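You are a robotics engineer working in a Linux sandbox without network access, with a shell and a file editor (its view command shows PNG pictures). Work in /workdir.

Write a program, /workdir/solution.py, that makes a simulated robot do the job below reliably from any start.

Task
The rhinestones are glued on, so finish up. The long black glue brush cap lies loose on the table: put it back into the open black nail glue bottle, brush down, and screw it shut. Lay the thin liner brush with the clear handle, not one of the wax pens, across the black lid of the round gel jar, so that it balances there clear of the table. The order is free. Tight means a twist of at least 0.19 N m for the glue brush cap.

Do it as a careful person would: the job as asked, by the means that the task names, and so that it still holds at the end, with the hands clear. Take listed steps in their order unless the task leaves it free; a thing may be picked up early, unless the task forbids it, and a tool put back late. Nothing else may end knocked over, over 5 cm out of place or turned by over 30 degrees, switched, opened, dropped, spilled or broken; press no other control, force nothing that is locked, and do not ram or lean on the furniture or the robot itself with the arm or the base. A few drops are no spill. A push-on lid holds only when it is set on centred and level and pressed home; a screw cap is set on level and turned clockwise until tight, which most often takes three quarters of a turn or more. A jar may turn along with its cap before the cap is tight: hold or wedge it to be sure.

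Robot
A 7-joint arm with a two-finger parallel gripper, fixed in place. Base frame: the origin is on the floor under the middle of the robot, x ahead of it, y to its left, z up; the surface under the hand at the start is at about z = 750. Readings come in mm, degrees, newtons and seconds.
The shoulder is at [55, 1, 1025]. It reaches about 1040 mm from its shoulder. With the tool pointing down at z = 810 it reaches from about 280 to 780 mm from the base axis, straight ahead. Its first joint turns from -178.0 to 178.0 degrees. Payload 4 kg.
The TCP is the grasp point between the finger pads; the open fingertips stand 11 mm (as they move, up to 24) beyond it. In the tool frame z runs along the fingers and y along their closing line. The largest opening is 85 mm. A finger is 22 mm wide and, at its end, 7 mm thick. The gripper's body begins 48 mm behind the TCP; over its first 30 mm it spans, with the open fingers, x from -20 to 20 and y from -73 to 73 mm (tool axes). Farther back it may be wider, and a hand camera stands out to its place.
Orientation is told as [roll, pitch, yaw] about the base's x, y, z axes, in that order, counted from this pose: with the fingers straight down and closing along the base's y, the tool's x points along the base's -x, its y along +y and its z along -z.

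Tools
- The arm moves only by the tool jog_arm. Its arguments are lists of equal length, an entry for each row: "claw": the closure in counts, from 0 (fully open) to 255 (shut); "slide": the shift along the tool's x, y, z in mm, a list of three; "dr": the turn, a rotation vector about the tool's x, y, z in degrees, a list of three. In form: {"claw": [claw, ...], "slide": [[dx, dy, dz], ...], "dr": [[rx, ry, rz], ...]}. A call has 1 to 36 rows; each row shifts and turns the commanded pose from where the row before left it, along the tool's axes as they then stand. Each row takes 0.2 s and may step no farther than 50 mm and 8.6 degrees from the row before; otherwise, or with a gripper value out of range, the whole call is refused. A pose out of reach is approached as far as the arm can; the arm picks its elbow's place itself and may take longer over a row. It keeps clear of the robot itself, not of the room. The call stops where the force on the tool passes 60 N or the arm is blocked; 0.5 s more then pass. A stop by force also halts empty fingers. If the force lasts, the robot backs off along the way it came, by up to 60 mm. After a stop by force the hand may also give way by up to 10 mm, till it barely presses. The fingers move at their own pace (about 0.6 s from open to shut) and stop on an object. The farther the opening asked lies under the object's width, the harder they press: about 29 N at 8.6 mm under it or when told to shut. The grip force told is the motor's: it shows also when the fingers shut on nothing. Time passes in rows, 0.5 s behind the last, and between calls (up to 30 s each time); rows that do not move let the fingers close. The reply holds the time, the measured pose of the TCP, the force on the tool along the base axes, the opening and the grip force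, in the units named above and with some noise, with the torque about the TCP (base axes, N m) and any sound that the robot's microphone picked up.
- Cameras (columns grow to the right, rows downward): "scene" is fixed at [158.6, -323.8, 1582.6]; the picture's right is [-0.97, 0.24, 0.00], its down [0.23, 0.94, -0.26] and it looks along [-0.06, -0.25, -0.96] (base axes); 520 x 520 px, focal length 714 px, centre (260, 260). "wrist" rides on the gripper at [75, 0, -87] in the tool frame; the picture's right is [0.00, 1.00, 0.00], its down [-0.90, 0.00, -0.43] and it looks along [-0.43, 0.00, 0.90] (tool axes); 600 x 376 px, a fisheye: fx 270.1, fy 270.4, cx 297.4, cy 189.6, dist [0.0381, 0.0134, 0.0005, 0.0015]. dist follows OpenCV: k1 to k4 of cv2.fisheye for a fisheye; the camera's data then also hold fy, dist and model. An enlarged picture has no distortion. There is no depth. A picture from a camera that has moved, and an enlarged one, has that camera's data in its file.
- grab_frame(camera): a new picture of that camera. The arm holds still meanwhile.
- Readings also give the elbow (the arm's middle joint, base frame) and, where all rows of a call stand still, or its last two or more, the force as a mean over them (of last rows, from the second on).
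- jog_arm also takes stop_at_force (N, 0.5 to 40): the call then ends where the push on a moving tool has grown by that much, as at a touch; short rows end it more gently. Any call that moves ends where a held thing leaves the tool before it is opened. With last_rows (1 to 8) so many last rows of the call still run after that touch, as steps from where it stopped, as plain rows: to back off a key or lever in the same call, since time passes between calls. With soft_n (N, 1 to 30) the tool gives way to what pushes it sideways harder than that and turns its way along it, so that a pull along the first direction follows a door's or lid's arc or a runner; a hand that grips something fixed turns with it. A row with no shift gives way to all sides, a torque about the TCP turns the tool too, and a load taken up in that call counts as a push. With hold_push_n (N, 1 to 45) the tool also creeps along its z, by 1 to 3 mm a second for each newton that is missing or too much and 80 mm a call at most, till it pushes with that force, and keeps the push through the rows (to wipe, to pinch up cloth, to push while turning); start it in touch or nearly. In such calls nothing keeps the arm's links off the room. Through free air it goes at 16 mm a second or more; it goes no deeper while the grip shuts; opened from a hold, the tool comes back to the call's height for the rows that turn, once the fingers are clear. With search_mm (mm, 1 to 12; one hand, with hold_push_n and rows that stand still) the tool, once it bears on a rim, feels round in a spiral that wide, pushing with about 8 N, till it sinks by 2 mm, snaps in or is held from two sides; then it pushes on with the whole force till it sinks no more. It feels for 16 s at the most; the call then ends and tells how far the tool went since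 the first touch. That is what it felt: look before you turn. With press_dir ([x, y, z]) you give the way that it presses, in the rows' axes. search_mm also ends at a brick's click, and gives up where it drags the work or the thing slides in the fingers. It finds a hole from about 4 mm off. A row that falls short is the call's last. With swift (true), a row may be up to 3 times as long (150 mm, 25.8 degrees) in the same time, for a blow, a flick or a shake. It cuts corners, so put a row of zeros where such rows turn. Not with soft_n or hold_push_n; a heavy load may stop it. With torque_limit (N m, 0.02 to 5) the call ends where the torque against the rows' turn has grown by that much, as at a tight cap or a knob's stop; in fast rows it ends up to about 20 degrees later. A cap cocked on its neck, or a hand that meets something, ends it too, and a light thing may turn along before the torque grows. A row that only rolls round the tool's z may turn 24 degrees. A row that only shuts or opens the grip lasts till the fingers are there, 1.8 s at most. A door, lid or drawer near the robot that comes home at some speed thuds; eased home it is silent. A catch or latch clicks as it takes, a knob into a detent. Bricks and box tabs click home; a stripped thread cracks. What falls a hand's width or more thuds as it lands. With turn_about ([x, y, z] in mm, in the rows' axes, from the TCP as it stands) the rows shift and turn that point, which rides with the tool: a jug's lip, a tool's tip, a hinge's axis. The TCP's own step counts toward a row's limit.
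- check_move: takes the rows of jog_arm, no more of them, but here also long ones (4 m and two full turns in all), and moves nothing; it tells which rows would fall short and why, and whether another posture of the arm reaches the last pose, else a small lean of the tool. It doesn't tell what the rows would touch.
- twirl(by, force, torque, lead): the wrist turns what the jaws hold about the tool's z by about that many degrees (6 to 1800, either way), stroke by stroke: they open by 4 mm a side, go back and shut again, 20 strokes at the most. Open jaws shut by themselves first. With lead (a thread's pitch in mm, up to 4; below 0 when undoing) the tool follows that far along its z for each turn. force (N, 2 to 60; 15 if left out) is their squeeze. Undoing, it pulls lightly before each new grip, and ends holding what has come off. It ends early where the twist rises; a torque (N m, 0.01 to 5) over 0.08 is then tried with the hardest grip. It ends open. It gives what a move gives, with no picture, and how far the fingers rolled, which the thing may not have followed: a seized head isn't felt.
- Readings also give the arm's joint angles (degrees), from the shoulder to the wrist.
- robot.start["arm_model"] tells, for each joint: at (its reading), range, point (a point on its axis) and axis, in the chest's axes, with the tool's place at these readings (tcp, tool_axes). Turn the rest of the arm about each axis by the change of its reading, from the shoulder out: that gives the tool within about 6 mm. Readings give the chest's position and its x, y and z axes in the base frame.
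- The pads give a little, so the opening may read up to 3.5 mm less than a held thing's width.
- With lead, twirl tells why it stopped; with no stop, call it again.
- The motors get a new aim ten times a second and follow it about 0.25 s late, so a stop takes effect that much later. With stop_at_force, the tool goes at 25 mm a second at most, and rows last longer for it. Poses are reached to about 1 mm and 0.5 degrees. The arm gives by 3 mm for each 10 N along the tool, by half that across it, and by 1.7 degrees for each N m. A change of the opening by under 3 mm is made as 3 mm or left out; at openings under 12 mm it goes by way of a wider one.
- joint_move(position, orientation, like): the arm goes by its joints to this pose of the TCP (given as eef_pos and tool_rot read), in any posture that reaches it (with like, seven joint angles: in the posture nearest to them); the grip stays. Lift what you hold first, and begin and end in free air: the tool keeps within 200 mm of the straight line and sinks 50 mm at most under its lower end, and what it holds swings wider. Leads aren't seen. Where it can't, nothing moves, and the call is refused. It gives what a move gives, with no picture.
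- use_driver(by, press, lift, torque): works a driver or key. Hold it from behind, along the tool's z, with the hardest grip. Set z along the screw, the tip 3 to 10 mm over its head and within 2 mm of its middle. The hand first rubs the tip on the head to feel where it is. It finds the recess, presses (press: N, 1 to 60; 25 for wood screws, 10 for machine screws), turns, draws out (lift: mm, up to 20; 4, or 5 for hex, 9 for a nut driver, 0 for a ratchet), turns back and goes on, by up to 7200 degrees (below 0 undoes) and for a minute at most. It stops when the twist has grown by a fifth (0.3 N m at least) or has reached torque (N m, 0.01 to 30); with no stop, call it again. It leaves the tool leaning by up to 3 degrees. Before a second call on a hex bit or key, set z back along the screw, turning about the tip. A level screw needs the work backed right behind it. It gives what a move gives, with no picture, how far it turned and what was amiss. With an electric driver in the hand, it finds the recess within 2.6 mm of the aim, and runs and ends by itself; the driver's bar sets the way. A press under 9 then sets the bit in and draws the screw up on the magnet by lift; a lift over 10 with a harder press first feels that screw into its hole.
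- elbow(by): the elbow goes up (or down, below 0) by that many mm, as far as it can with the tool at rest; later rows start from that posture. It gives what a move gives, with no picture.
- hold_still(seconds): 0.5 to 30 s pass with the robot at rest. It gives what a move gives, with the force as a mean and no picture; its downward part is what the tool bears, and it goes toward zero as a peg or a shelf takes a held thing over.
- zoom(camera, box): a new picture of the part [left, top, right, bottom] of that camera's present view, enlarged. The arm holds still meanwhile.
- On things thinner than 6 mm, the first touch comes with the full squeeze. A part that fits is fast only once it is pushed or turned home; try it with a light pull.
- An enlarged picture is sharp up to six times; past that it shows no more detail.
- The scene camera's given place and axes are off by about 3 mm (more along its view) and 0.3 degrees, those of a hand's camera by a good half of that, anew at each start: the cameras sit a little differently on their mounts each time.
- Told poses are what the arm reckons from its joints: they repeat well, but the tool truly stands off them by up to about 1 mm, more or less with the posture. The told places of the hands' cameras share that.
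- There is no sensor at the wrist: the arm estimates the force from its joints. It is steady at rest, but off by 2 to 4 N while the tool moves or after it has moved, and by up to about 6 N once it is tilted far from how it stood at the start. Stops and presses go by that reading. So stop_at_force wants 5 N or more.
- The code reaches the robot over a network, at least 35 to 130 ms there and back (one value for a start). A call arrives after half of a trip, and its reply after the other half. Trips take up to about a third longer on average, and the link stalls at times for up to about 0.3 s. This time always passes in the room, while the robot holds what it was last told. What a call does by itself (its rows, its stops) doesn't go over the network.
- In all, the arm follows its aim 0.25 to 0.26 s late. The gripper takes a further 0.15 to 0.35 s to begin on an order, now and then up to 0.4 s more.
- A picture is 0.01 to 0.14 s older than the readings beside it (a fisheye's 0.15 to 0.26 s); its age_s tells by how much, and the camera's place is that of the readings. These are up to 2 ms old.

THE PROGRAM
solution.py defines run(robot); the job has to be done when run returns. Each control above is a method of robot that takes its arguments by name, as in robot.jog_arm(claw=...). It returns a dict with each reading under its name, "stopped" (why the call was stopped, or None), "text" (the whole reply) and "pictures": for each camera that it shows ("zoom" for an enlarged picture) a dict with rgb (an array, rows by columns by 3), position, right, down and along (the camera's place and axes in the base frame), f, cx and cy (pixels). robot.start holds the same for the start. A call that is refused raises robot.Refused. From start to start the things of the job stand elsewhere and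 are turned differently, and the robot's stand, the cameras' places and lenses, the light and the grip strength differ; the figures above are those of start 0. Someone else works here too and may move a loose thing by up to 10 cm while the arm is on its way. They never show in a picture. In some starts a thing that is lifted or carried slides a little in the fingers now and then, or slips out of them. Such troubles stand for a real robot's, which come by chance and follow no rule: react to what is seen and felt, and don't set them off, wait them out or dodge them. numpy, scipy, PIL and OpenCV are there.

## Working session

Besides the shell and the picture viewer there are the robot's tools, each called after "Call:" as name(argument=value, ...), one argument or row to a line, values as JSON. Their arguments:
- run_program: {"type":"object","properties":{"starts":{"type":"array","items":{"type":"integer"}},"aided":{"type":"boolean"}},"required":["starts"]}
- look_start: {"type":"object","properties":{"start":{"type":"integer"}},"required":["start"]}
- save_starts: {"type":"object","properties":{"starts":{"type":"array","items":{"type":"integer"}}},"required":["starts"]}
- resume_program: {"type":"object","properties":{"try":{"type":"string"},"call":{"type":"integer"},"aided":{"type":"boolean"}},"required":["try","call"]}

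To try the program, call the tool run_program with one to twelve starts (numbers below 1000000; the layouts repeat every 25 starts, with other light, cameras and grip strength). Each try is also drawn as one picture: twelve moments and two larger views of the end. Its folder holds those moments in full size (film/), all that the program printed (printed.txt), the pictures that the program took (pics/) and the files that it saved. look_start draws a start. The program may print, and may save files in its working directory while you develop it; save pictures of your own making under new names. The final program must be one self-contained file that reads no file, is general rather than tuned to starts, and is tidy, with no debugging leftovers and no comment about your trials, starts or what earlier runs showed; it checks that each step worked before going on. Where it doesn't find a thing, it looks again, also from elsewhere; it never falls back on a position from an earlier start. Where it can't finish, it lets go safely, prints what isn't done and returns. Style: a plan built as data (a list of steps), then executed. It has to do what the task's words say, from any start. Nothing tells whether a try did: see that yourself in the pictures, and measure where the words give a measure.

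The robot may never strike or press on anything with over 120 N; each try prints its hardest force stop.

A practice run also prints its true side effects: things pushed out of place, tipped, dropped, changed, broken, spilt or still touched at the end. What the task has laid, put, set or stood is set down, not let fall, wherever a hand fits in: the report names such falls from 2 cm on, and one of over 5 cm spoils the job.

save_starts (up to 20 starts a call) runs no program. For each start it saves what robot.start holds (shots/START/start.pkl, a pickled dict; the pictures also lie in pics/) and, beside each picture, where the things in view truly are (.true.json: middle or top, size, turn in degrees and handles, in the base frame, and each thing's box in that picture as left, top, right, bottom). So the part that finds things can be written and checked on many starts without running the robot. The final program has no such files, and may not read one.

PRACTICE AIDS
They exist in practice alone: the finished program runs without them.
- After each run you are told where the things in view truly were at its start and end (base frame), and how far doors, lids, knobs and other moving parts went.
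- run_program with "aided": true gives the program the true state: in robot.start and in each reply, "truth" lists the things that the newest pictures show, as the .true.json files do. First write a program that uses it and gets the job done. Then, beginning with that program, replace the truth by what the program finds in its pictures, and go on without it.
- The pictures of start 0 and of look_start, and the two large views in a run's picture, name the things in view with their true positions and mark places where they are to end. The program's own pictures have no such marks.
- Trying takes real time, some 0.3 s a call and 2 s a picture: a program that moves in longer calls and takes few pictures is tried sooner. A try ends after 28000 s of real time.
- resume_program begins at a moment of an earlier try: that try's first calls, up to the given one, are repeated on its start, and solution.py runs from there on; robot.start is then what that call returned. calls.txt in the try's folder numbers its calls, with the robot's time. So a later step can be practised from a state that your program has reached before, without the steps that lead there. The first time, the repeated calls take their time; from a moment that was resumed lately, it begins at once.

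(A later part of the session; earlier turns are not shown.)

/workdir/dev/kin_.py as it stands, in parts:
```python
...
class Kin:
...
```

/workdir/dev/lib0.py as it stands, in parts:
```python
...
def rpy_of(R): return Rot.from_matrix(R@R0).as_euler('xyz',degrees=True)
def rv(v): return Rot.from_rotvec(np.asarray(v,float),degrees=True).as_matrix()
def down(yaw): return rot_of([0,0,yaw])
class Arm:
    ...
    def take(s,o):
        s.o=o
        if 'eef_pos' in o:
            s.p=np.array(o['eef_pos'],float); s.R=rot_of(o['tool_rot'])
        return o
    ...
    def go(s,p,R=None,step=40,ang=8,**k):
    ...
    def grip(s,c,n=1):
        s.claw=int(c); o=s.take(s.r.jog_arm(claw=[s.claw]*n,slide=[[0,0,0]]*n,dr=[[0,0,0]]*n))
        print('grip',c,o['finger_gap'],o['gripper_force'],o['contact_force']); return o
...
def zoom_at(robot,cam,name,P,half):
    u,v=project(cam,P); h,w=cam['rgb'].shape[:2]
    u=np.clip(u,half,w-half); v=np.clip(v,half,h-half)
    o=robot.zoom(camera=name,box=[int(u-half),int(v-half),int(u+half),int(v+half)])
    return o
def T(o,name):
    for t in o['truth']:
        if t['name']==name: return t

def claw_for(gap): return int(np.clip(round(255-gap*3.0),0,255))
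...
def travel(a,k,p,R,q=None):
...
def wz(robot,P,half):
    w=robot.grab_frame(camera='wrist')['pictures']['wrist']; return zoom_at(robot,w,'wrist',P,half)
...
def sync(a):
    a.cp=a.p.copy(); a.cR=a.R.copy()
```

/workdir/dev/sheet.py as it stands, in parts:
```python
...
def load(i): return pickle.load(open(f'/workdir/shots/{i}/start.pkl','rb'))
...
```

Call:
resume_program(
  try="runs/014_start0",
  call=108,
  aided=true,
)

```text
start 0: the program ran to its end; ended at 192 s after 42 calls; force stops 0; side effects: glue bottle/cap is still touched; picture: runs/015_start0/film.png
truly, at the start (base frame, mm): nail glue bottle middle [237.0, -559.0, 778.0], turned -118.0 degrees; liner brush middle [131.0, -574.0, 755.0], turned -67.0 degrees; gel jar lid middle [116.0, -646.0, 789.0], turned 0.0 degrees; direction slider middle [-140.0, -503.0, 825.0], slid to 0.0 (shut 0.0, open 14.0); drill power switch middle [-132.0, -543.0, 822.0], turned to -13.0 degrees (shut -13.0, open 13.0); primer brush cap middle [75.0, -533.0, 787.0], turned 8.0 degrees; speed dial middle [-191.0, -542.0, 826.0], turned to 0.0 degrees (shut 0.0, open 270.0); nail drill control box middle [-170.0, -525.0, 785.0], turned 0.0 degrees; primer bottle middle [75.0, -533.0, 774.0], turned 8.0 degrees; blue wax pen middle [56.0, -533.0, 756.0], turned 97.0 degrees; cotton swab middle [71.0, -486.0, 752.0], turned 102.0 degrees; builder gel jar middle [116.0, -646.0, 770.0], turned 0.0 degrees; coiled cord middle [161.0, -405.0, 678.0]; glue brush cap middle [280.0, -567.0, 759.0], turned 0.0 degrees; gel curing lamp middle [-180.0, -825.0, 800.0], turned 0.0 degrees
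truly, at the end (base frame, mm): nail glue bottle middle [250.0, -587.0, 778.0], turned 57.0 degrees; liner brush middle [131.0, -574.0, 755.0], turned -67.0 degrees; gel jar lid middle [116.0, -646.0, 789.0], turned 0.0 degrees; glue brush cap middle [250.0, -587.0, 803.0], turned -137.0 degrees; builder gel jar middle [116.0, -646.0, 770.0], turned 0.0 degrees; pearl wax pen middle [349.0, -480.0, 755.0], turned -67.0 degrees; primer brush cap middle [75.0, -533.0, 787.0], turned 8.0 degrees; primer bottle middle [75.0, -533.0, 774.0], turned 8.0 degrees; blue wax pen middle [56.0, -533.0, 756.0], turned 97.0 degrees; quilted arm rest middle [216.0, -792.0, 772.0]; cotton swab middle [71.0, -486.0, 752.0], turned 102.0 degrees; paper towel middle [460.0, -669.0, 751.0], its own corners [[531.0, -706.0, 750.0], [531.0, -706.0, 751.0], [427.0, -741.0, 751.0], [427.0, -741.0, 750.0]], 53% lying open; coiled cord middle [161.0, -405.0, 678.0]; nail drill handpiece middle [547.0, -465.0, 766.0], turned 0.0 degrees; handpiece cradle middle [550.0, -465.0, 761.0], turned 0.0 degrees; drill power switch middle [-132.0, -543.0, 822.0], turned to -13.0 degrees (shut -13.0, open 13.0)
truly, parts that move: direction slider slides from 0 (shut) to 14 (open) mm: 0 at the start, 0 to 0 on the way, 0 at the end; drill power switch turns from -13 (shut) to 13 (open) degrees: -13 at the start, -13 to -13 on the way, -13 at the end; speed dial turns from 0 (shut) to 270 (open) degrees: 0 at the start, 0 to 0 on the way, 0 at the end
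, -569.0, 779.0], 167.0, 0, 'cap', -19.0, [756.0, 851.0])
10 0.06 [243.2, -570.9, 842.1] [0.3, -0.2, -111.0] [-0.9, 0.7, 0.7] [-0.14, -0.02, -0.02] stopped in row 8: the torque grew by the amount asked; the commanded p('rel', 174.0, 'b', [243.0, -570.0, 779.0], 152.0, 0, 'cap', -34.0, [756.0, 851.0])
10 0.08 [244.2, -571.5, 842.0] [0.1, -0.2, -117.2] [-0.3, 0.9, 0.4] [-0.11, 0.06, 0.01] stopped in row 4: the torque grew by the amount asked; the commanded p('rel', 174.0, 'b', [244.0, -571.0, 779.0], 146.0, 0, 'cap', -40.0, [756.0, 851.0])
10 0.12 [244.9, -572.6, 841.9] [0.2, -0.1, -127.3] [0.1, 1.0, 0.6] [-0.2, 0.11, 0.08] stopped in row 5: the torque grew by the amount asked; the commanded p('rel', 174.0, 'b', [245.0, -572.0, 779.0], 136.0, 0, 'cap', -50.0, [756.0, 851.0])
20 0.08 [245.6, -573.1, 841.9] [0.4, -0.4, -130.7] [0.8, -0.1, -1.5] [-0.07, 0.11, 0.01] stopped in row 3: the torque grew by the amount asked; the commanded p('rel', 171.0, 'b', [245.0, -573.0, 779.0], 135.0, 0, 'cap', -54.0, [756.0, 851.0])
20 0.12 [246.5, -574.2, 841.8] [0.1, -0.4, -137.0] [0.7, 0.5, 1.0] [-0.08, 0.09, 0.03] stopped in row 4: the torque grew by the amount asked; the commanded p('rel', 171.0, 'b', [246.0, -574.0, 779.0], 129.0, 0, 'cap', -60.0, [756.0, 851.0])
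20 0.16 [247.5, -577.6, 841.8] [0.6, -0.5, -157.2] [-0.8, 3.0, 21.5] [0.15, 0.3, 0.0] ('rel', 170.0, 'b', [248.0, -577.0, 778.0], 110.0, 0, 'cap', -80.0, [755.0, 851.0])
20 0.2 [246.8, -578.1, 841.8] [1.0, 0.0, -177.3] [-0.5, 1.0, 19.6] [0.08, 0.14, 0.03] ('rel', 169.0, 'b', [247.0, -578.0, 778.0], 91.0, 0, 'cap', -100.0, [755.0, 851.0])
28 0.12 [247.2, -578.5, 841.9] [0.8, -0.1, -178.4] [0.1, 0.9, 1.2] [-0.13, 0.04, -0.04] stopped in row 2: the torque grew by the amount asked; the commanded p('rel', 167.0, 'b', [248.0, -579.0, 778.0], 92.0, 0, 'cap', -101.0, [756.0, 851.0])
28 0.16 [247.7, -582.5, 841.8] [1.0, -0.1, 171.8] [1.5, 1.3, 2.4] [-0.16, 0.16, -0.04] stopped in row 5: the torque grew by the amount asked; the commanded p('rel', 168.0, 'b', [248.0, -583.0, 778.0], 82.0, 0, 'cap', -110.0, [756.0, 851.0])
28 0.2 [248.0, -583.4, 841.7] [1.0, -0.2, 164.4] [0.0, 2.0, 0.1] [-0.06, 0.01, 0.1] stopped in row 4: the torque grew by the amount asked; the commanded p('rel', 167.0, 'b', [248.0, -584.0, 778.0], 75.0, 0, 'cap', -118.0, [756.0, 851.0])
28 0.24 [250.1, -586.1, 841.2] [1.1, 0.6, 144.6] [-0.9, 5.2, 27.8] [0.24, 0.05, -0.02] ('rel', 166.0, 'b', [250.0, -587.0, 778.0], 57.0, 0, 'cap', -137.0, [755.0, 851.0])
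```

```bash
cd /workdir; grep -E '^(free|10 0.04)' runs/015_start0/printed.txt | cut -c1-150; cat >> dev/lib0.py <<'E'
def rel(o):
    c=T(o,'glue brush cap'); b=T(o,'nail glue bottle')
    if not c or not b: return None
    return 'rel',(c['yaw']-b['yaw'])%360,'b',b['centre'][:2],b['yaw'],b['tilt'],'cap',c['yaw'],c['foot_top_z']
E
cat > dev/e9.py <<'E'
def run(robot):
    a=Arm(robot); s=pickle.load(open('/workdir/shots/0/start.pkl','rb')); k=Kin(s); sc=s['pictures']['scene']
    a.claw=255; b=np.array([242,-569,778.])
    look=lambda: zoom_at(robot,sc,'scene',[b[0],b[1],830],45)
    sync(a); a.go(a.p+[0,0,5],step=5)
    a.grip(claw_for(30)); sync(a); a.go(a.p+[0,0,50]); sync(a)
    o=look(); print(rel(o)); c=T(o,'nail glue bottle')['centre']
    P=np.array([c[0],c[1],885.])
    a.go(P,down(130)); sync(a); a.go(P,down(130)); a.grip(claw_for(13))
    a.go(P-[0,0,8])
    wz(robot,[c[0],c[1],845],50)
    for f in (10,20,30,35,40,45,45):
        o=a.take(robot.jog_arm(claw=[a.claw]*8,slide=[[0,0,0]]*8,dr=[[0,0,0]]*8,hold_push_n=f))
        o=a.take(robot.jog_arm(claw=[a.claw]*8,slide=[[0,0,0]]*8,dr=[[0,0,2]]*8,hold_push_n=f)); print(f,o['eef_pos'],o['tool_rot'],o['contact_force'],o['finger_gap'],(o['stopped'] or '')[:70],end='')
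        print(rel(wz(robot,[c[0],c[1],845],50)))
    look()
E
cat dev/lib0.py dev/kin_.py dev/e9.py > solution.py
```

```text
free 0.02 [-0.1, -0.2, -96.0] [-0.12, 0.13, 0.0] stopped in row 2: the torque grew by the amount asked; the commanded pose is now the measured one
free 0.04 [-0.2, -0.1, -105.9] [-0.08, 0.05, -0.04] None
free 0.06 [-0.1, -0.1, -116.0] [-0.17, 0.03, -0.08] None
free 0.08 [-0.2, -0.1, -119.9] [-0.14, 0.12, -0.09] stopped in row 3: the torque grew by the amount asked; the commanded pose is now the measured one
10 0.04 [242.2, -569.8, 841.8] [0.1, 0.0, -95.7] [-0.5, -0.2, -1.2] [0.1, -0.1, 0.06] stopped in row 2: the torque grew by the amount asked; the comma
```

Call:
resume_program(
  try="runs/014_start0",
  call=108,
  aided=true,
)

```text
start 0: the program ran to its end; ended at 182 s after 39 calls; force stops 0; side effects: glue bottle/cap is still touched; picture: runs/016_start0/film.png
truly, at the start (base frame, mm): nail glue bottle middle [237.0, -559.0, 778.0], turned -118.0 degrees; liner brush middle [131.0, -574.0, 755.0], turned -67.0 degrees; gel jar lid middle [116.0, -646.0, 789.0], turned 0.0 degrees; direction slider middle [-140.0, -503.0, 825.0], slid to 0.0 (shut 0.0, open 14.0); drill power switch middle [-132.0, -543.0, 822.0], turned to -13.0 degrees (shut -13.0, open 13.0); primer brush cap middle [75.0, -533.0, 787.0], turned 8.0 degrees; speed dial middle [-191.0, -542.0, 826.0], turned to 0.0 degrees (shut 0.0, open 270.0); nail drill control box middle [-170.0, -525.0, 785.0], turned 0.0 degrees; primer bottle middle [75.0, -533.0, 774.0], turned 8.0 degrees; blue wax pen middle [56.0, -533.0, 756.0], turned 97.0 degrees; cotton swab middle [71.0, -486.0, 752.0], turned 102.0 degrees; builder gel jar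 middle [116.0, -646.0, 770.0], turned 0.0 degrees; coiled cord middle [161.0, -405.0, 678.0]; glue brush cap middle [280.0, -567.0, 759.0], turned 0.0 degrees; gel curing lamp middle [-180.0, -825.0, 800.0], turned 0.0 degrees
truly, at the end (base frame, mm): nail glue bottle middle [247.0, -579.0, 778.0], turned 94.0 degrees; liner brush middle [131.0, -574.0, 755.0], turned -67.0 degrees; gel jar lid middle [116.0, -646.0, 789.0], turned 0.0 degrees; glue brush cap middle [247.0, -579.0, 803.0], turned -105.0 degrees; builder gel jar middle [116.0, -646.0, 770.0], turned 0.0 degrees; pearl wax pen middle [349.0, -480.0, 755.0], turned -67.0 degrees; primer brush cap middle [75.0, -533.0, 787.0], turned 8.0 degrees; primer bottle middle [75.0, -533.0, 774.0], turned 8.0 degrees; blue wax pen middle [56.0, -533.0, 756.0], turned 97.0 degrees; cotton swab middle [71.0, -486.0, 752.0], turned 102.0 degrees; quilted arm rest middle [216.0, -792.0, 772.0]; paper towel middle [460.0, -669.0, 751.0], its own corners [[531.0, -706.0, 750.0], [531.0, -706.0, 751.0], [427.0, -741.0, 751.0], [427.0, -741.0, 750.0]], 53% lying open; coiled cord middle [161.0, -405.0, 678.0]; handpiece cradle middle [550.0, -465.0, 761.0], turned 0.0 degrees; rhinestone tray middle [500.0, -805.0, 754.0], turned 0.0 degrees; drill power switch middle [-132.0, -543.0, 822.0], turned to -13.0 degrees (shut -13.0, open 13.0)
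truly, parts that move: direction slider slides from 0 (shut) to 14 (open) mm: 0 at the start, 0 to 0 on the way, 0 at the end; drill power switch turns from -13 (shut) to 13 (open) degrees: -13 at the start, -13 to -13 on the way, -13 at the end; speed dial turns from 0 (shut) to 270 (open) degrees: 0 at the start, 0 to 0 on the way, 0 at the end
go [ 239.1 -567.1  845.4] err [-1.5  0.1 -4.7] [ 0.48  0.15 -0.1 ] F [0.4, -0.4, 2.7] gap 17.9 None q [-88.8, 54.3, -35.0, 68.3, 30.6, 66.5, 18.0]
grip 165 29.7 0.1 [-0.8, 1.9, 0.0]
go [ 237.9 -566.1  889.4] err [-1.  -0.1 -1. ] [0. 0. 0.] F [0.8, 0.8, -0.6] gap 29.7 None q [-88.7, 50.9, -35.5, 65.3, 28.5, 72.0, 19.6]
('rel', 175.0, 'b', [241.0, -568.0], 167.0, 0, 'cap', -18.0, [756.0, 851.0])
go [ 241. -568.  885.] err [1.  0.5 0.2] [ 0.23  0.19 -0.2 ] F [0.4, 0.6, -0.7] gap 29.7 None q [-86.5, 50.7, -31.5, 64.7, 25.4, 71.3, 6.3]
go [ 241. -568.  885.] err [-0.6 -0.3  0.4] [-0.02 -0.28  0.4 ] F [0.5, 1.7, -1.3] gap 29.7 None q [-87.1, 50.6, -31.9, 65.0, 25.3, 70.8, 7.1]
grip 216 12.9 0.1 [0.5, 1.7, -1.3]
go [ 241. -568.  877.] err [-0.5 -0.7  0. ] [-0.02 -0.28  0.4 ] F [0.4, -0.2, 0.7] gap 12.9 None q [-87.6, 51.4, -33.0, 65.5, 26.6, 70.1, 6.3]
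10 [241.5, -569.8, 874.7] [-0.3, 0.6, 114.3] [0.4, 0.4, 9.7] 12.9 ('rel', 174.0, 'b', [242.0, -569.0], 159.0, 0, 'cap', -27.0, [756.0, 851.0])
20 [242.2, -571.4, 874.4] [-0.4, 1.1, 98.6] [-0.7, 1.4, 18.4] 12.9 ('rel', 170.0, 'b', [243.0, -571.0], 147.0, 1, 'cap', -43.0, [755.0, 851.0])
30 [243.0, -573.2, 874.1] [-0.9, 1.4, 82.4] [0.8, 1.7, 31.3] 13.6 ('rel', 167.0, 'b', [244.0, -572.0], 135.0, 1, 'cap', -58.0, [755.0, 851.0])
35 [243.7, -574.8, 874.1] [-1.6, 1.1, 66.6] [1.9, 3.2, 34.9] 13.1 ('rel', 164.0, 'b', [245.0, -574.0], 123.0, 1, 'cap', -73.0, [755.0, 851.0])
40 [242.6, -575.4, 874.3] [-2.0, 0.7, 50.3] [-1.0, 3.6, 38.6] 9.2 ('rel', 164.0, 'b', [246.0, -575.0], 116.0, 1, 'cap', -80.0, [755.0, 850.0])
45 [243.6, -576.2, 873.9] [-2.1, 0.4, 34.6] [1.1, 3.2, 45.6] 9.2 ('rel', 163.0, 'b', [246.0, -577.0], 106.0, 1, 'cap', -91.0, [755.0, 850.0])
45 [244.3, -576.6, 873.8] [-2.4, -0.3, 18.7] [0.2, 2.9, 45.2] 9.7 ('rel', 161.0, 'b', [247.0, -578.0], 94.0, 1, 'cap', -105.0, [755.0, 850.0])
```

```bash
cd /workdir; sed -n '108,120p' runs/016_start0/calls.txt | tr '\n' ';'; cat > dev/e10.py <<'E'
GAP=0
def run(robot):
    a=Arm(robot); s=pickle.load(open('/workdir/shots/0/start.pkl','rb')); k=Kin(s); sc=s['pictures']['scene']
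    a.claw=165; c=[241,-568]
    look=lambda: zoom_at(robot,sc,'scene',[c[0],c[1],830],45)
    P=np.array([c[0],c[1],885.])
    a.go(P,down(130)); sync(a); a.go(P,down(130)); a.grip(claw_for(GAP))
    a.go(P-[0,0,8])
    for d in (11,13,16,20,24,28,32,36,40):
        o=a.go(P-[0,0,d])
        if o['contact_force'][2]>44: break
    for i in range(4):
        o=a.go(a.cp,a.cR@rv([0,0,15]),ang=2.5)
        print(rel(wz(robot,[c[0],c[1],845],50)))
    a.go(P,step=5)
    print(rel(look()))
E
cat dev/lib0.py dev/kin_.py dev/e10.py > solution.py
```

```text
108 139.5 s zoom;109 140.3 s jog_arm;110 141.5 s jog_arm;111 143.4 s jog_arm;112 143.6 s zoom;113 144.6 s jog_arm;114 145.4 s jog_arm;115 146.6 s jog_arm;116 147.4 s jog_arm;117 147.5 s grab_frame;118 147.7 s zoom;119 149.9 s jog_arm;120 152.1 s jog_arm;
```

Call:
resume_program(
  try="runs/016_start0",
  call=112,
  aided=true,
)

```text
start 0: the program ran to its end; ended at 166 s after 27 calls; force stops 0; side effects: none; picture: runs/017_start0/film.png
truly, at the start (base frame, mm): nail glue bottle middle [237.0, -559.0, 778.0], turned -118.0 degrees; liner brush middle [131.0, -574.0, 755.0], turned -67.0 degrees; gel jar lid middle [116.0, -646.0, 789.0], turned 0.0 degrees; direction slider middle [-140.0, -503.0, 825.0], slid to 0.0 (shut 0.0, open 14.0); drill power switch middle [-132.0, -543.0, 822.0], turned to -13.0 degrees (shut -13.0, open 13.0); primer brush cap middle [75.0, -533.0, 787.0], turned 8.0 degrees; speed dial middle [-191.0, -542.0, 826.0], turned to 0.0 degrees (shut 0.0, open 270.0); nail drill control box middle [-170.0, -525.0, 785.0], turned 0.0 degrees; primer bottle middle [75.0, -533.0, 774.0], turned 8.0 degrees; blue wax pen middle [56.0, -533.0, 756.0], turned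 97.0 degrees; cotton swab middle [71.0, -486.0, 752.0], turned 102.0 degrees; builder gel jar middle [116.0, -646.0, 770.0], turned 0.0 degrees; coiled cord middle [161.0, -405.0, 678.0]; glue brush cap middle [280.0, -567.0, 759.0], turned 0.0 degrees; gel curing lamp middle [-180.0, -825.0, 800.0], turned 0.0 degrees
truly, at the end (base frame, mm): nail glue bottle middle [244.0, -573.0, 778.0], turned 139.0 degrees; liner brush middle [131.0, -574.0, 755.0], turned -67.0 degrees; gel jar lid middle [116.0, -646.0, 789.0], turned 0.0 degrees; glue brush cap middle [244.0, -573.0, 803.0], turned -58.0 degrees; primer brush cap middle [75.0, -533.0, 787.0], turned 8.0 degrees; pearl wax pen middle [349.0, -480.0, 755.0], turned -67.0 degrees; builder gel jar middle [116.0, -646.0, 770.0], turned 0.0 degrees; primer bottle middle [75.0, -533.0, 774.0], turned 8.0 degrees; blue wax pen middle [56.0, -533.0, 756.0], turned 97.0 degrees; cotton swab middle [71.0, -486.0, 752.0], turned 102.0 degrees; quilted arm rest middle [216.0, -792.0, 772.0]; paper towel middle [460.0, -669.0, 751.0], its own corners [[531.0, -706.0, 750.0], [531.0, -706.0, 751.0], [427.0, -741.0, 751.0], [427.0, -741.0, 750.0]], 53% lying open; coiled cord middle [161.0, -405.0, 678.0]; nail drill handpiece middle [547.0, -465.0, 766.0], turned 0.0 degrees; handpiece cradle middle [550.0, -465.0, 761.0], turned 0.0 degrees; large clear rhinestone middle [473.0, -814.0, 755.0], turned 37.0 degrees
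truly, parts that move: direction slider slides from 0 (shut) to 14 (open) mm: 0 at the start, 0 to 0 on the way, 0 at the end; drill power switch turns from -13 (shut) to 13 (open) degrees: -13 at the start, -13 to -13 on the way, -13 at the end; speed dial turns from 0 (shut) to 270 (open) degrees: 0 at the start, 0 to 0 on the way, 0 at the end
0.2  0.5 -0.2] [ 0.12 -0.29  0.  ] F [-0.1, -0.5, 0.2] gap 0.0 None q [-87.5, 51.3, -32.9, 65.6, 26.5, 70.1, 5.9]
go [ 241. -568.  874.] err [0.  0.1 0.9] [ 0.04 -0.36  0.  ] F [0.6, -0.2, 3.0] gap 0.0 None q [-87.6, 51.4, -32.9, 65.9, 26.5, 69.7, 5.8]
go [ 241. -568.  872.] err [ 0.4 -0.1  2.8] [ 0.04 -0.36  0.  ] F [0.2, 0.3, 6.4] gap 0.0 None q [-87.5, 51.5, -32.8, 65.8, 26.5, 69.7, 5.8]
go [ 241. -568.  869.] err [ 0.6 -0.6  5.5] [-0.1  -0.35  0.  ] F [-0.3, 1.5, 9.8] gap 0.0 None q [-87.5, 51.5, -32.7, 65.7, 26.5, 69.6, 5.8]
go [ 241. -568.  865.] err [ 0.  -1.1  9.6] [-0.18 -0.41  0.  ] F [0.7, 2.3, 14.9] gap 0.0 None q [-87.5, 51.5, -32.7, 65.8, 26.5, 69.5, 5.9]
go [ 241. -568.  861.] err [ 0.3 -1.6 13.5] [-0.32 -0.4   0.  ] F [-0.5, 3.4, 20.5] gap 0.0 None q [-87.4, 51.5, -32.6, 65.8, 26.5, 69.4, 5.8]
go [ 241. -568.  857.] err [ 0.9 -1.6 17.5] [-0.46 -0.39 -0.1 ] F [-0.6, 3.8, 26.0] gap 0.0 None q [-87.3, 51.4, -32.5, 65.9, 26.6, 69.1, 5.7]
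go [ 241. -568.  853.] err [ 1.3 -2.3 21.6] [-0.6  -0.37 -0.1 ] F [-1.0, 5.8, 31.0] gap 0.0 None q [-87.2, 51.4, -32.4, 65.8, 26.6, 69.1, 5.7]
go [ 241. -568.  849.] err [ 1.3 -2.5 25.5] [-0.86 -0.07 -0.2 ] F [0.0, 5.5, 35.5] gap 0.0 None q [-87.0, 51.3, -32.1, 65.9, 26.8, 68.9, 5.4]
go [ 241. -568.  845.] err [ 1.6 -3.4 29.4] [-1.   -0.05 -0.2 ] F [-1.0, 6.3, 41.2] gap 0.0 None q [-86.9, 51.3, -32.0, 65.9, 26.8, 68.8, 5.4]
go [ 241. -568.  845.] err [ 2.6 -4.  29.2] [-0.95 -0.34  0.4 ] F [-0.7, 6.2, 41.6] gap 0.0 None q [-85.4, 50.6, -28.3, 65.8, 23.4, 67.9, -7.0]
('rel', 166.0, 'b', [243.0, -572.0], 161.0, 1, 'cap', -33.0, [755.0, 851.0])
go [ 241. -568.  845.] err [ 2.5 -4.3 29.1] [-1.   -0.68  0.1 ] F [-0.8, 4.8, 40.1] gap 0.0 None q [-84.4, 50.0, -25.6, 66.2, 20.8, 67.0, -20.6]
('rel', 166.0, 'b', [243.0, -573.0], 154.0, 0, 'cap', -40.0, [755.0, 850.0])
go [ 241. -568.  845.] err [ 2.6 -5.1 28.9] [-1.26 -0.69  0.11] F [-0.4, 4.0, 40.0] gap 0.0 None q [-82.6, 49.2, -21.5, 66.4, 17.4, 66.1, -33.6]
('rel', 164.0, 'b', [244.0, -573.0], 148.0, 1, 'cap', -48.0, [755.0, 851.0])
go [ 241. -568.  845.] err [ 2.2 -5.4 28.8] [-1.22 -0.73  0.31] F [-0.3, 3.1, 39.0] gap 0.0 None q [-80.8, 48.6, -17.4, 66.5, 14.0, 65.5, -46.2]
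('rel', 162.0, 'b', [244.0, -573.0], 140.0, 1, 'cap', -58.0, [755.0, 850.0])
go [ 241. -568.  885.] err [ 0.   0.2 -0.3] [ 0.15 -0.16  0.1 ] F [0.2, 0.7, -0.1] gap 0.0 None q [-81.1, 48.1, -18.2, 65.4, 14.3, 68.7, -46.5]
('rel', 163.0, 'b', [244.0, -573.0], 139.0, 0, 'cap', -58.0, [756.0, 851.0])
```

```bash
cd /workdir; cat >> dev/lib0.py <<'E'
import io,contextlib
def quiet(f,*x,**k):
    with contextlib.redirect_stdout(io.StringIO()): return f(*x,**k)
def press(a,xy,yaw,F,n=4):
    for i in range(n):
        f=a.o['contact_force'][2]; 
        p=a.cp+np.r_[np.array(xy)-a.p[:2],-(F-f)*0.68]
        R=down(yaw)@a.R.T@a.cR
        quiet(a.go,p,R,step=6)
        if i>0 and abs(a.o['contact_force'][2]-F)<1.2: break
def settle(a,p,R):
    quiet(a.go,p,R); sync(a); quiet(a.go,p,R)
E
cat > dev/e11.py <<'E'
def run(robot):
    a=Arm(robot); s=pickle.load(open('/workdir/shots/0/start.pkl','rb')); k=Kin(s); sc=s['pictures']['scene']
    a.claw=135; c=[234,-561]
    look=lambda: zoom_at(robot,sc,'scene',[c[0],c[1],830],45)
    a.go([234,-561,900],down(135)); sync(a)
    lim=0.1; log=[]
    for stroke in range(9):
        F=[24,24,24,24,24,12,12,24,24][stroke]
        yaw=265
        settle(a,[*c,880],down(yaw)); settle(a,[*c,845],down(yaw)); quiet(a.grip,255)
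        z0=a.p[2]; res=[]
        while yaw>-10:
            press(a,c,yaw,F); f=a.o['contact_force'][2]
            o=a.take(robot.jog_arm(claw=[255]*8,slide=[[0,0,0]]*8,dr=[[0,0,2.5]]*8,torque_limit=lim))
            st=bool(o['stopped']); res.append(f"{lim:.2f}{'S' if st else '-'}")
            log.append((stroke,F,f,lim,st,a.p[2],o['wrist_torque'][2]))
            if st: sync(a)
            else: a.cR=a.cR@rv([0,0,20])
            y=rpy_of(a.R)[2]; yaw+=(y-yaw+180)%360-180
            lim=max(0.02,lim+(0.02 if st else -0.02))
        press(a,c,yaw,1); quiet(a.grip,165); sync(a); quiet(a.go,a.p+[0,0,40]); sync(a)
        o=look(); print(stroke,F,' '.join(res),rel(o)); c=T(o,'nail glue bottle')['centre'][:2] if T(o,'nail glue bottle') else c
        quiet(a.go,a.p,down(120))
    pickle.dump(log,open('log.pkl','wb'))
E
cat dev/lib0.py dev/kin_.py dev/e11.py > solution.py
```

```text
(no output)
```

Call:
resume_program(
  try="runs/009_start0",
  call=32,
  aided=true,
)

```text
start 0: the program ran to its end; ended at 1064 s after 742 calls; force stops 0; side effects: none; picture: runs/018_start0/film.png
truly, at the start (base frame, mm): nail glue bottle middle [237.0, -559.0, 778.0], turned -118.0 degrees; liner brush middle [131.0, -574.0, 755.0], turned -67.0 degrees; gel jar lid middle [116.0, -646.0, 789.0], turned 0.0 degrees; direction slider middle [-140.0, -503.0, 825.0], slid to 0.0 (shut 0.0, open 14.0); drill power switch middle [-132.0, -543.0, 822.0], turned to -13.0 degrees (shut -13.0, open 13.0); primer brush cap middle [75.0, -533.0, 787.0], turned 8.0 degrees; speed dial middle [-191.0, -542.0, 826.0], turned to 0.0 degrees (shut 0.0, open 270.0); nail drill control box middle [-170.0, -525.0, 785.0], turned 0.0 degrees; primer bottle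 middle [75.0, -533.0, 774.0], turned 8.0 degrees; blue wax pen middle [56.0, -533.0, 756.0], turned 97.0 degrees; cotton swab middle [71.0, -486.0, 752.0], turned 102.0 degrees; builder gel jar middle [116.0, -646.0, 770.0], turned 0.0 degrees; coiled cord middle [161.0, -405.0, 678.0]; glue brush cap middle [280.0, -567.0, 759.0], turned 0.0 degrees; gel curing lamp middle [-180.0, -825.0, 800.0], turned 0.0 degrees
truly, at the end (base frame, mm): nail glue bottle middle [233.0, -555.0, 778.0], turned -150.0 degrees; liner brush middle [131.0, -574.0, 755.0], turned -67.0 degrees; gel jar lid middle [116.0, -646.0, 789.0], turned 0.0 degrees; glue brush cap middle [233.0, -555.0, 803.0], turned 17.0 degrees; primer brush cap middle [75.0, -533.0, 787.0], turned 8.0 degrees; pearl wax pen middle [349.0, -480.0, 755.0], turned -67.0 degrees; builder gel jar middle [116.0, -646.0, 770.0], turned 0.0 degrees; primer bottle middle [75.0, -533.0, 774.0], turned 8.0 degrees; cotton swab middle [71.0, -486.0, 752.0], turned 102.0 degrees; blue wax pen middle [56.0, -533.0, 756.0], turned 97.0 degrees; quilted arm rest middle [216.0, -792.0, 772.0]; coiled cord middle [161.0, -405.0, 678.0]; paper towel middle [460.0, -669.0, 751.0], its own corners [[531.0, -706.0, 750.0], [531.0, -706.0, 751.0], [427.0, -741.0, 751.0], [427.0, -741.0, 750.0]], 53% lying open; nail drill handpiece middle [547.0, -465.0, 766.0], turned 0.0 degrees; handpiece cradle middle [550.0, -465.0, 761.0], turned 0.0 degrees; drill power switch middle [-132.0, -543.0, 822.0], turned to -13.0 degrees (shut -13.0, open 13.0)
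truly, parts that move: direction slider slides from 0 (shut) to 14 (open) mm: 0 at the start, 0 to 0 on the way, 0 at the end; drill power switch turns from -13 (shut) to 13 (open) degrees: -13 at the start, -13 to -13 on the way, -13 at the end; speed dial turns from 0 (shut) to 270 (open) degrees: 0 at the start, 0 to 0 on the way, 0 at the end
go [ 234 -561  900] err [-0.1  0.6 -0.1] [0.07 0.07 0.4 ] F [1.9, -0.2, 0.3] gap 40.0 None q [-86.7, 48.0, -29.5, 66.3, 22.8, 71.2, 13.6]
0 24 0.10- 0.08S 0.10S 0.12S 0.14S 0.16- 0.14S 0.16- 0.14- 0.12- 0.10- 0.08- 0.06S 0.08- 0.06S 0.08S 0.10- 0.08S 0.10S 0.12- ('rel', 218.0, 'b', [235.0, -562.0], -113.0, 0, 'cap', 105.0, [760.0, 855.0])
1 24 0.10- 0.08S 0.10- 0.08S 0.10- 0.08S 0.10S 0.12- 0.10- 0.08S 0.10- 0.08- 0.06- 0.04S 0.06S 0.08- 0.06S 0.08- ('rel', 306.0, 'b', [235.0, -562.0], -124.0, 0, 'cap', -178.0, [757.0, 852.0])
2 24 0.06- 0.04S 0.06S 0.08- 0.06S 0.08S 0.10S 0.12- 0.10- 0.08S 0.10S 0.12S 0.14S 0.16S 0.18S 0.20- 0.18- 0.16S 0.18- 0.16S 0.18S 0.20- 0.18S 0.20S 0.22- 0.20S ('rel', 167.0, 'b', [235.0, -562.0], 96.0, 0, 'cap', -97.0, [756.0, 851.0])
3 24 0.22- 0.20S 0.22S 0.24S 0.26- 0.24- 0.22S 0.24- 0.22S 0.24- 0.22- 0.20S 0.22- 0.20S 0.22- 0.20S 0.22- ('rel', 167.0, 'b', [234.0, -562.0], 180.0, 0, 'cap', -13.0, [756.0, 851.0])
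4 24 0.20- 0.18S 0.20S 0.22S 0.24- 0.22S 0.24- 0.22S 0.24- 0.22S 0.24- 0.22- 0.20S 0.22- 0.20- 0.18S 0.20S 0.22S 0.24S 0.26- 0.24- ('rel', 166.0, 'b', [234.0, -559.0], -99.0, 0, 'cap', 67.0, [756.0, 851.0])
5 12 0.22- 0.20- 0.18- 0.16- 0.14- 0.12S 0.14- 0.12S 0.14- 0.12S 0.14- 0.12S 0.14- 0.12S 0.14- 0.12S 0.14S 0.16- 0.14S 0.16S ('rel', 167.0, 'b', [234.0, -559.0], -16.0, 0, 'cap', 151.0, [756.0, 851.0])
6 12 0.18S 0.20- 0.18- 0.16- 0.14S 0.16- 0.14S 0.16- 0.14- 0.12- 0.10- 0.08S 0.10S 0.12- 0.10S 0.12S 0.14- 0.12- 0.10- ('rel', 167.0, 'b', [232.0, -557.0], 53.0, 0, 'cap', -140.0, [756.0, 851.0])
7 24 0.08S 0.10S 0.12S 0.14S 0.16S 0.18S 0.20S 0.22S 0.24- 0.22S 0.24- 0.22- 0.20S 0.22- 0.20S 0.22- 0.20S 0.22- 0.20S 0.22S 0.24- 0.22- 0.20- ('rel', 167.0, 'b', [231.0, -555.0], 133.0, 0, 'cap', -60.0, [756.0, 851.0])
8 24 0.18S 0.20- 0.18S 0.20S 0.22S 0.24- 0.22S 0.24S 0.26- 0.24S 0.26S 0.28- 0.26- 0.24- 0.22- 0.20S 0.22S 0.24- 0.22S 0.24- ('rel', 167.0, 'b', [233.0, -555.0], -150.0, 0, 'cap', 17.0, [756.0, 851.0])
```

```bash
cd /workdir; cat > dev/e12.py <<'E'
def run(robot):
    a=Arm(robot); s=robot.start; k=Kin(s); sc=s['pictures']['scene']
    l=T(s,'liner brush'); c=np.array(l['centre']); j=np.array(T(s,'gel jar lid')['centre'])
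    P=np.array([260,-560,950.]); xv=(sc['position']-P); xv/=np.linalg.norm(xv)
    zv=np.array([0.5,-0.8,0]); zv-=xv*(zv@xv); zv/=np.linalg.norm(zv)
    a.go(a.p+[200,0,0])
    Rp=np.c_[xv,np.cross(zv,xv),zv]
    travel(a,k,P,Rp); out=[]
    for g in (18,26,36,0):
        a.grip(claw_for(g))
        o=zoom_at(robot,sc,'scene',P-zv*60,110); out.append((a.p,a.R,o['pictures']['zoom'],a.o['finger_gap']))
    pickle.dump(out,open('prof.pkl','wb'))
    a.grip(claw_for(24))
    R=down(l['yaw'])
    travel(a,k,[c[0],c[1],880],R)
    wz(robot,c,130)
    a.go([c[0],c[1],782]); a.go([c[0],c[1],765],step=3,stop_at_force=6); a.go(a.cp+[0,0,1.2]); a.grip(255)
    z0=a.p[2]
    a.go([c[0],c[1],860]); o=wz(robot,a.p,130); print(T(o,'liner brush'))
    a.go([j[0],j[1],860],down(0)); a.go([j[0],j[1],z0+45+5]); a.go([j[0],j[1],z0+45-8],step=2,stop_at_force=6)
    print(T(zoom_at(robot,sc,'scene',j,70),'liner brush'))
    a.go(a.cp+[0,0,0.6])
    a.grip(claw_for(14)); print(T(wz(robot,j,100),'liner brush'))
    a.grip(claw_for(24)); a.go(a.cp+[0,0,60],step=8)
    for i in range(4):
        print(T(zoom_at(robot,sc,'scene',j,70),'liner brush')); robot.hold_still(seconds=10)
    wz(robot,j,100)
E
cat dev/lib0.py dev/kin_.py dev/e12.py > solution.py
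```

```text
(no output)
```

Call:
run_program(
  starts=[0],
  aided=true,
)

```text
start 0: the program ran to its end; ended at 83 s after 41 calls; force stops 0; side effects: none; picture: runs/019_start0/film.png
truly, at the start (base frame, mm): nail glue bottle middle [237.0, -559.0, 778.0], turned -118.0 degrees; liner brush middle [131.0, -574.0, 755.0], turned -67.0 degrees; gel jar lid middle [116.0, -646.0, 789.0], turned 0.0 degrees; direction slider middle [-140.0, -503.0, 825.0], slid to 0.0 (shut 0.0, open 14.0); drill power switch middle [-132.0, -543.0, 822.0], turned to -13.0 degrees (shut -13.0, open 13.0); primer brush cap middle [75.0, -533.0, 787.0], turned 8.0 degrees; speed dial middle [-191.0, -542.0, 826.0], turned to 0.0 degrees (shut 0.0, open 270.0); nail drill control box middle [-170.0, -525.0, 785.0], turned 0.0 degrees; primer bottle middle [75.0, -533.0, 774.0], turned 8.0 degrees; blue wax pen middle [56.0, -533.0, 756.0], turned 97.0 degrees; cotton swab middle [71.0, -486.0, 752.0], turned 102.0 degrees; builder gel jar middle [116.0, -646.0, 770.0], turned 0.0 degrees; coiled cord middle [161.0, -405.0, 678.0]; glue brush cap middle [280.0, -567.0, 759.0], turned 0.0 degrees; gel curing lamp middle [-180.0, -825.0, 800.0], turned 0.0 degrees
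truly, at the end (base frame, mm): nail glue bottle middle [237.0, -559.0, 778.0], turned -118.0 degrees; liner brush middle [116.0, -646.0, 800.0], turned 0.0 degrees; gel jar lid middle [116.0, -646.0, 789.0], turned 0.0 degrees; builder gel jar middle [116.0, -646.0, 770.0], turned 0.0 degrees; primer brush cap middle [75.0, -533.0, 787.0], turned 8.0 degrees; primer bottle middle [75.0, -533.0, 774.0], turned 8.0 degrees; blue wax pen middle [56.0, -533.0, 756.0], turned 97.0 degrees; quilted arm rest middle [216.0, -792.0, 772.0]; cotton swab middle [71.0, -486.0, 752.0], turned 102.0 degrees; glue brush cap middle [280.0, -567.0, 759.0], turned 0.0 degrees; drill power switch middle [-132.0, -543.0, 822.0], turned to -13.0 degrees (shut -13.0, open 13.0); direction slider middle [-140.0, -503.0, 825.0], slid to 0.0 (shut 0.0, open 14.0); pearl wax pen middle [349.0, -480.0, 755.0], turned -67.0 degrees; coiled cord middle [161.0, -405.0, 678.0]; nail drill control box middle [-170.0, -525.0, 785.0], turned 0.0 degrees; speed dial middle [-191.0, -542.0, 826.0], turned to 0.0 degrees (shut 0.0, open 270.0)
truly, parts that move: direction slider slides from 0 (shut) to 14 (open) mm: 0 at the start, 0 to 0 on the way, 0 at the end; drill power switch turns from -13 (shut) to 13 (open) degrees: -13 at the start, -13 to -13 on the way, -13 at the end; speed dial turns from 0 (shut) to 270 (open) degrees: 0 at the start, 0 to 0 on the way, 0 at the end; ninety second button slides from 0 (shut) to 2 (open) mm: -0 at the start, -0 to -0 on the way, -0 at the end
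13.2, 52.9, -154.8]
go [ 131. -574.  765.] err [-0.9 -0.3  9.2] [ 0.05  0.13 -0.1 ] F [-0.7, 0.3, 1.7] gap 23.9 stopped in row 6: the force on the tool changed by as much as was asked; the commanded pose now lies on the row's line, as far along as the tool got q [-75.9, 52.8, 13.7, 76.6, -13.6, 52.1, -154.4]
go [ 130.1 -574.3  775.4] err [-0.1  0.2 -0.1] [ 0.  -0.  -0.1] F [0.5, 1.0, 0.1] gap 23.9 None q [-75.8, 52.7, 13.7, 76.7, -13.6, 52.2, -154.5]
grip 255 9.2 28.7 [0.5, 0.9, 0.1]
go [ 131. -574.  860.] err [0.9 0.1 0.3] [ 0.  -0.  -0.1] F [0.3, -0.4, -1.2] gap 9.2 None q [-74.5, 46.1, 16.2, 72.9, -12.9, 62.8, -155.3]
{'name': 'liner brush', 'centre': [131.0, -574.0, 840.0], 'size': [154.0, 9.0, 9.0], 'yaw': -67.0, 'tilt': 0, 'foot_top_z': [835.0, 844.0]}
go [ 116. -646.  860.] err [ 0.1  0.5 -0.2] [ 0.   0.  -0.2] F [0.3, 0.8, -0.5] gap 9.2 None q [-84.8, 55.7, 0.8, 51.5, -0.7, 72.8, -94.6]
go [ 116.  -646.   825.4] err [ 0.4 -1.   2.5] [-0.3 -0.   0.3] F [0.2, 0.1, 0.8] gap 9.2 None q [-85.4, 57.5, -0.7, 53.6, 0.6, 68.6, -94.9]
go [ 116.  -646.   812.4] err [0.1 0.  7.7] [0.  0.  0.3] F [-0.7, 0.3, 0.4] gap 8.7 stopped in row 6: the force on the tool changed by as much as was asked; the commanded pose now lies on the row's line, as far along as the tool got q [-85.3, 58.1, -0.4, 53.9, 0.4, 68.0, -94.8]
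{'name': 'liner brush', 'centre': [116.0, -646.0, 800.0], 'size': [154.0, 9.0, 9.0], 'yaw': 0.0, 'tilt': 0, 'foot_top_z': [795.0, 805.0]}
go [ 116.1 -646.   820.7] err [ 0.  -0.1 -0.6] [0. 0. 0.] F [-0.7, 0.1, 0.2] gap 8.7 None q [-85.3, 58.1, -0.5, 53.9, 0.4, 68.0, -94.8]
grip 213 14.0 0.1 [-0.8, 0.0, -0.3]
{'name': 'liner brush', 'centre': [116.0, -646.0, 800.0], 'size': [154.0, 9.0, 9.0], 'yaw': 0.0, 'tilt': 0, 'foot_top_z': [795.0, 804.0]}
grip 183 23.9 0.2 [-0.8, 0.0, -0.3]
go [ 116.1 -646.   880.7] err [0.4 0.1 0.4] [0. 0. 0.] F [0.5, -0.4, -2.2] gap 23.9 None q [-85.0, 54.7, 0.2, 49.5, -0.2, 75.7, -94.5]
{'name': 'liner brush', 'centre': [116.0, -646.0, 800.0], 'size': [154.0, 9.0, 9.0], 'yaw': 0.0, 'tilt': 0, 'foot_top_z': [795.0, 804.0]}
{'name': 'liner brush', 'centre': [116.0, -646.0, 800.0], 'size': [154.0, 9.0, 9.0], 'yaw': 0.0, 'tilt': 0, 'foot_top_z': [795.0, 804.0]}
{'name': 'liner brush', 'centre': [116.0, -646.0, 800.0], 'size': [154.0, 9.0, 9.0], 'yaw': 0.0, 'tilt': 0, 'foot_top_z': [795.0, 804.0]}
{'name': 'liner brush', 'centre': [116.0, -646.0, 800.0], 'size': [154.0, 9.0, 9.0], 'yaw': 0.0, 'tilt': 0, 'foot_top_z': [795.0, 804.0]}
```

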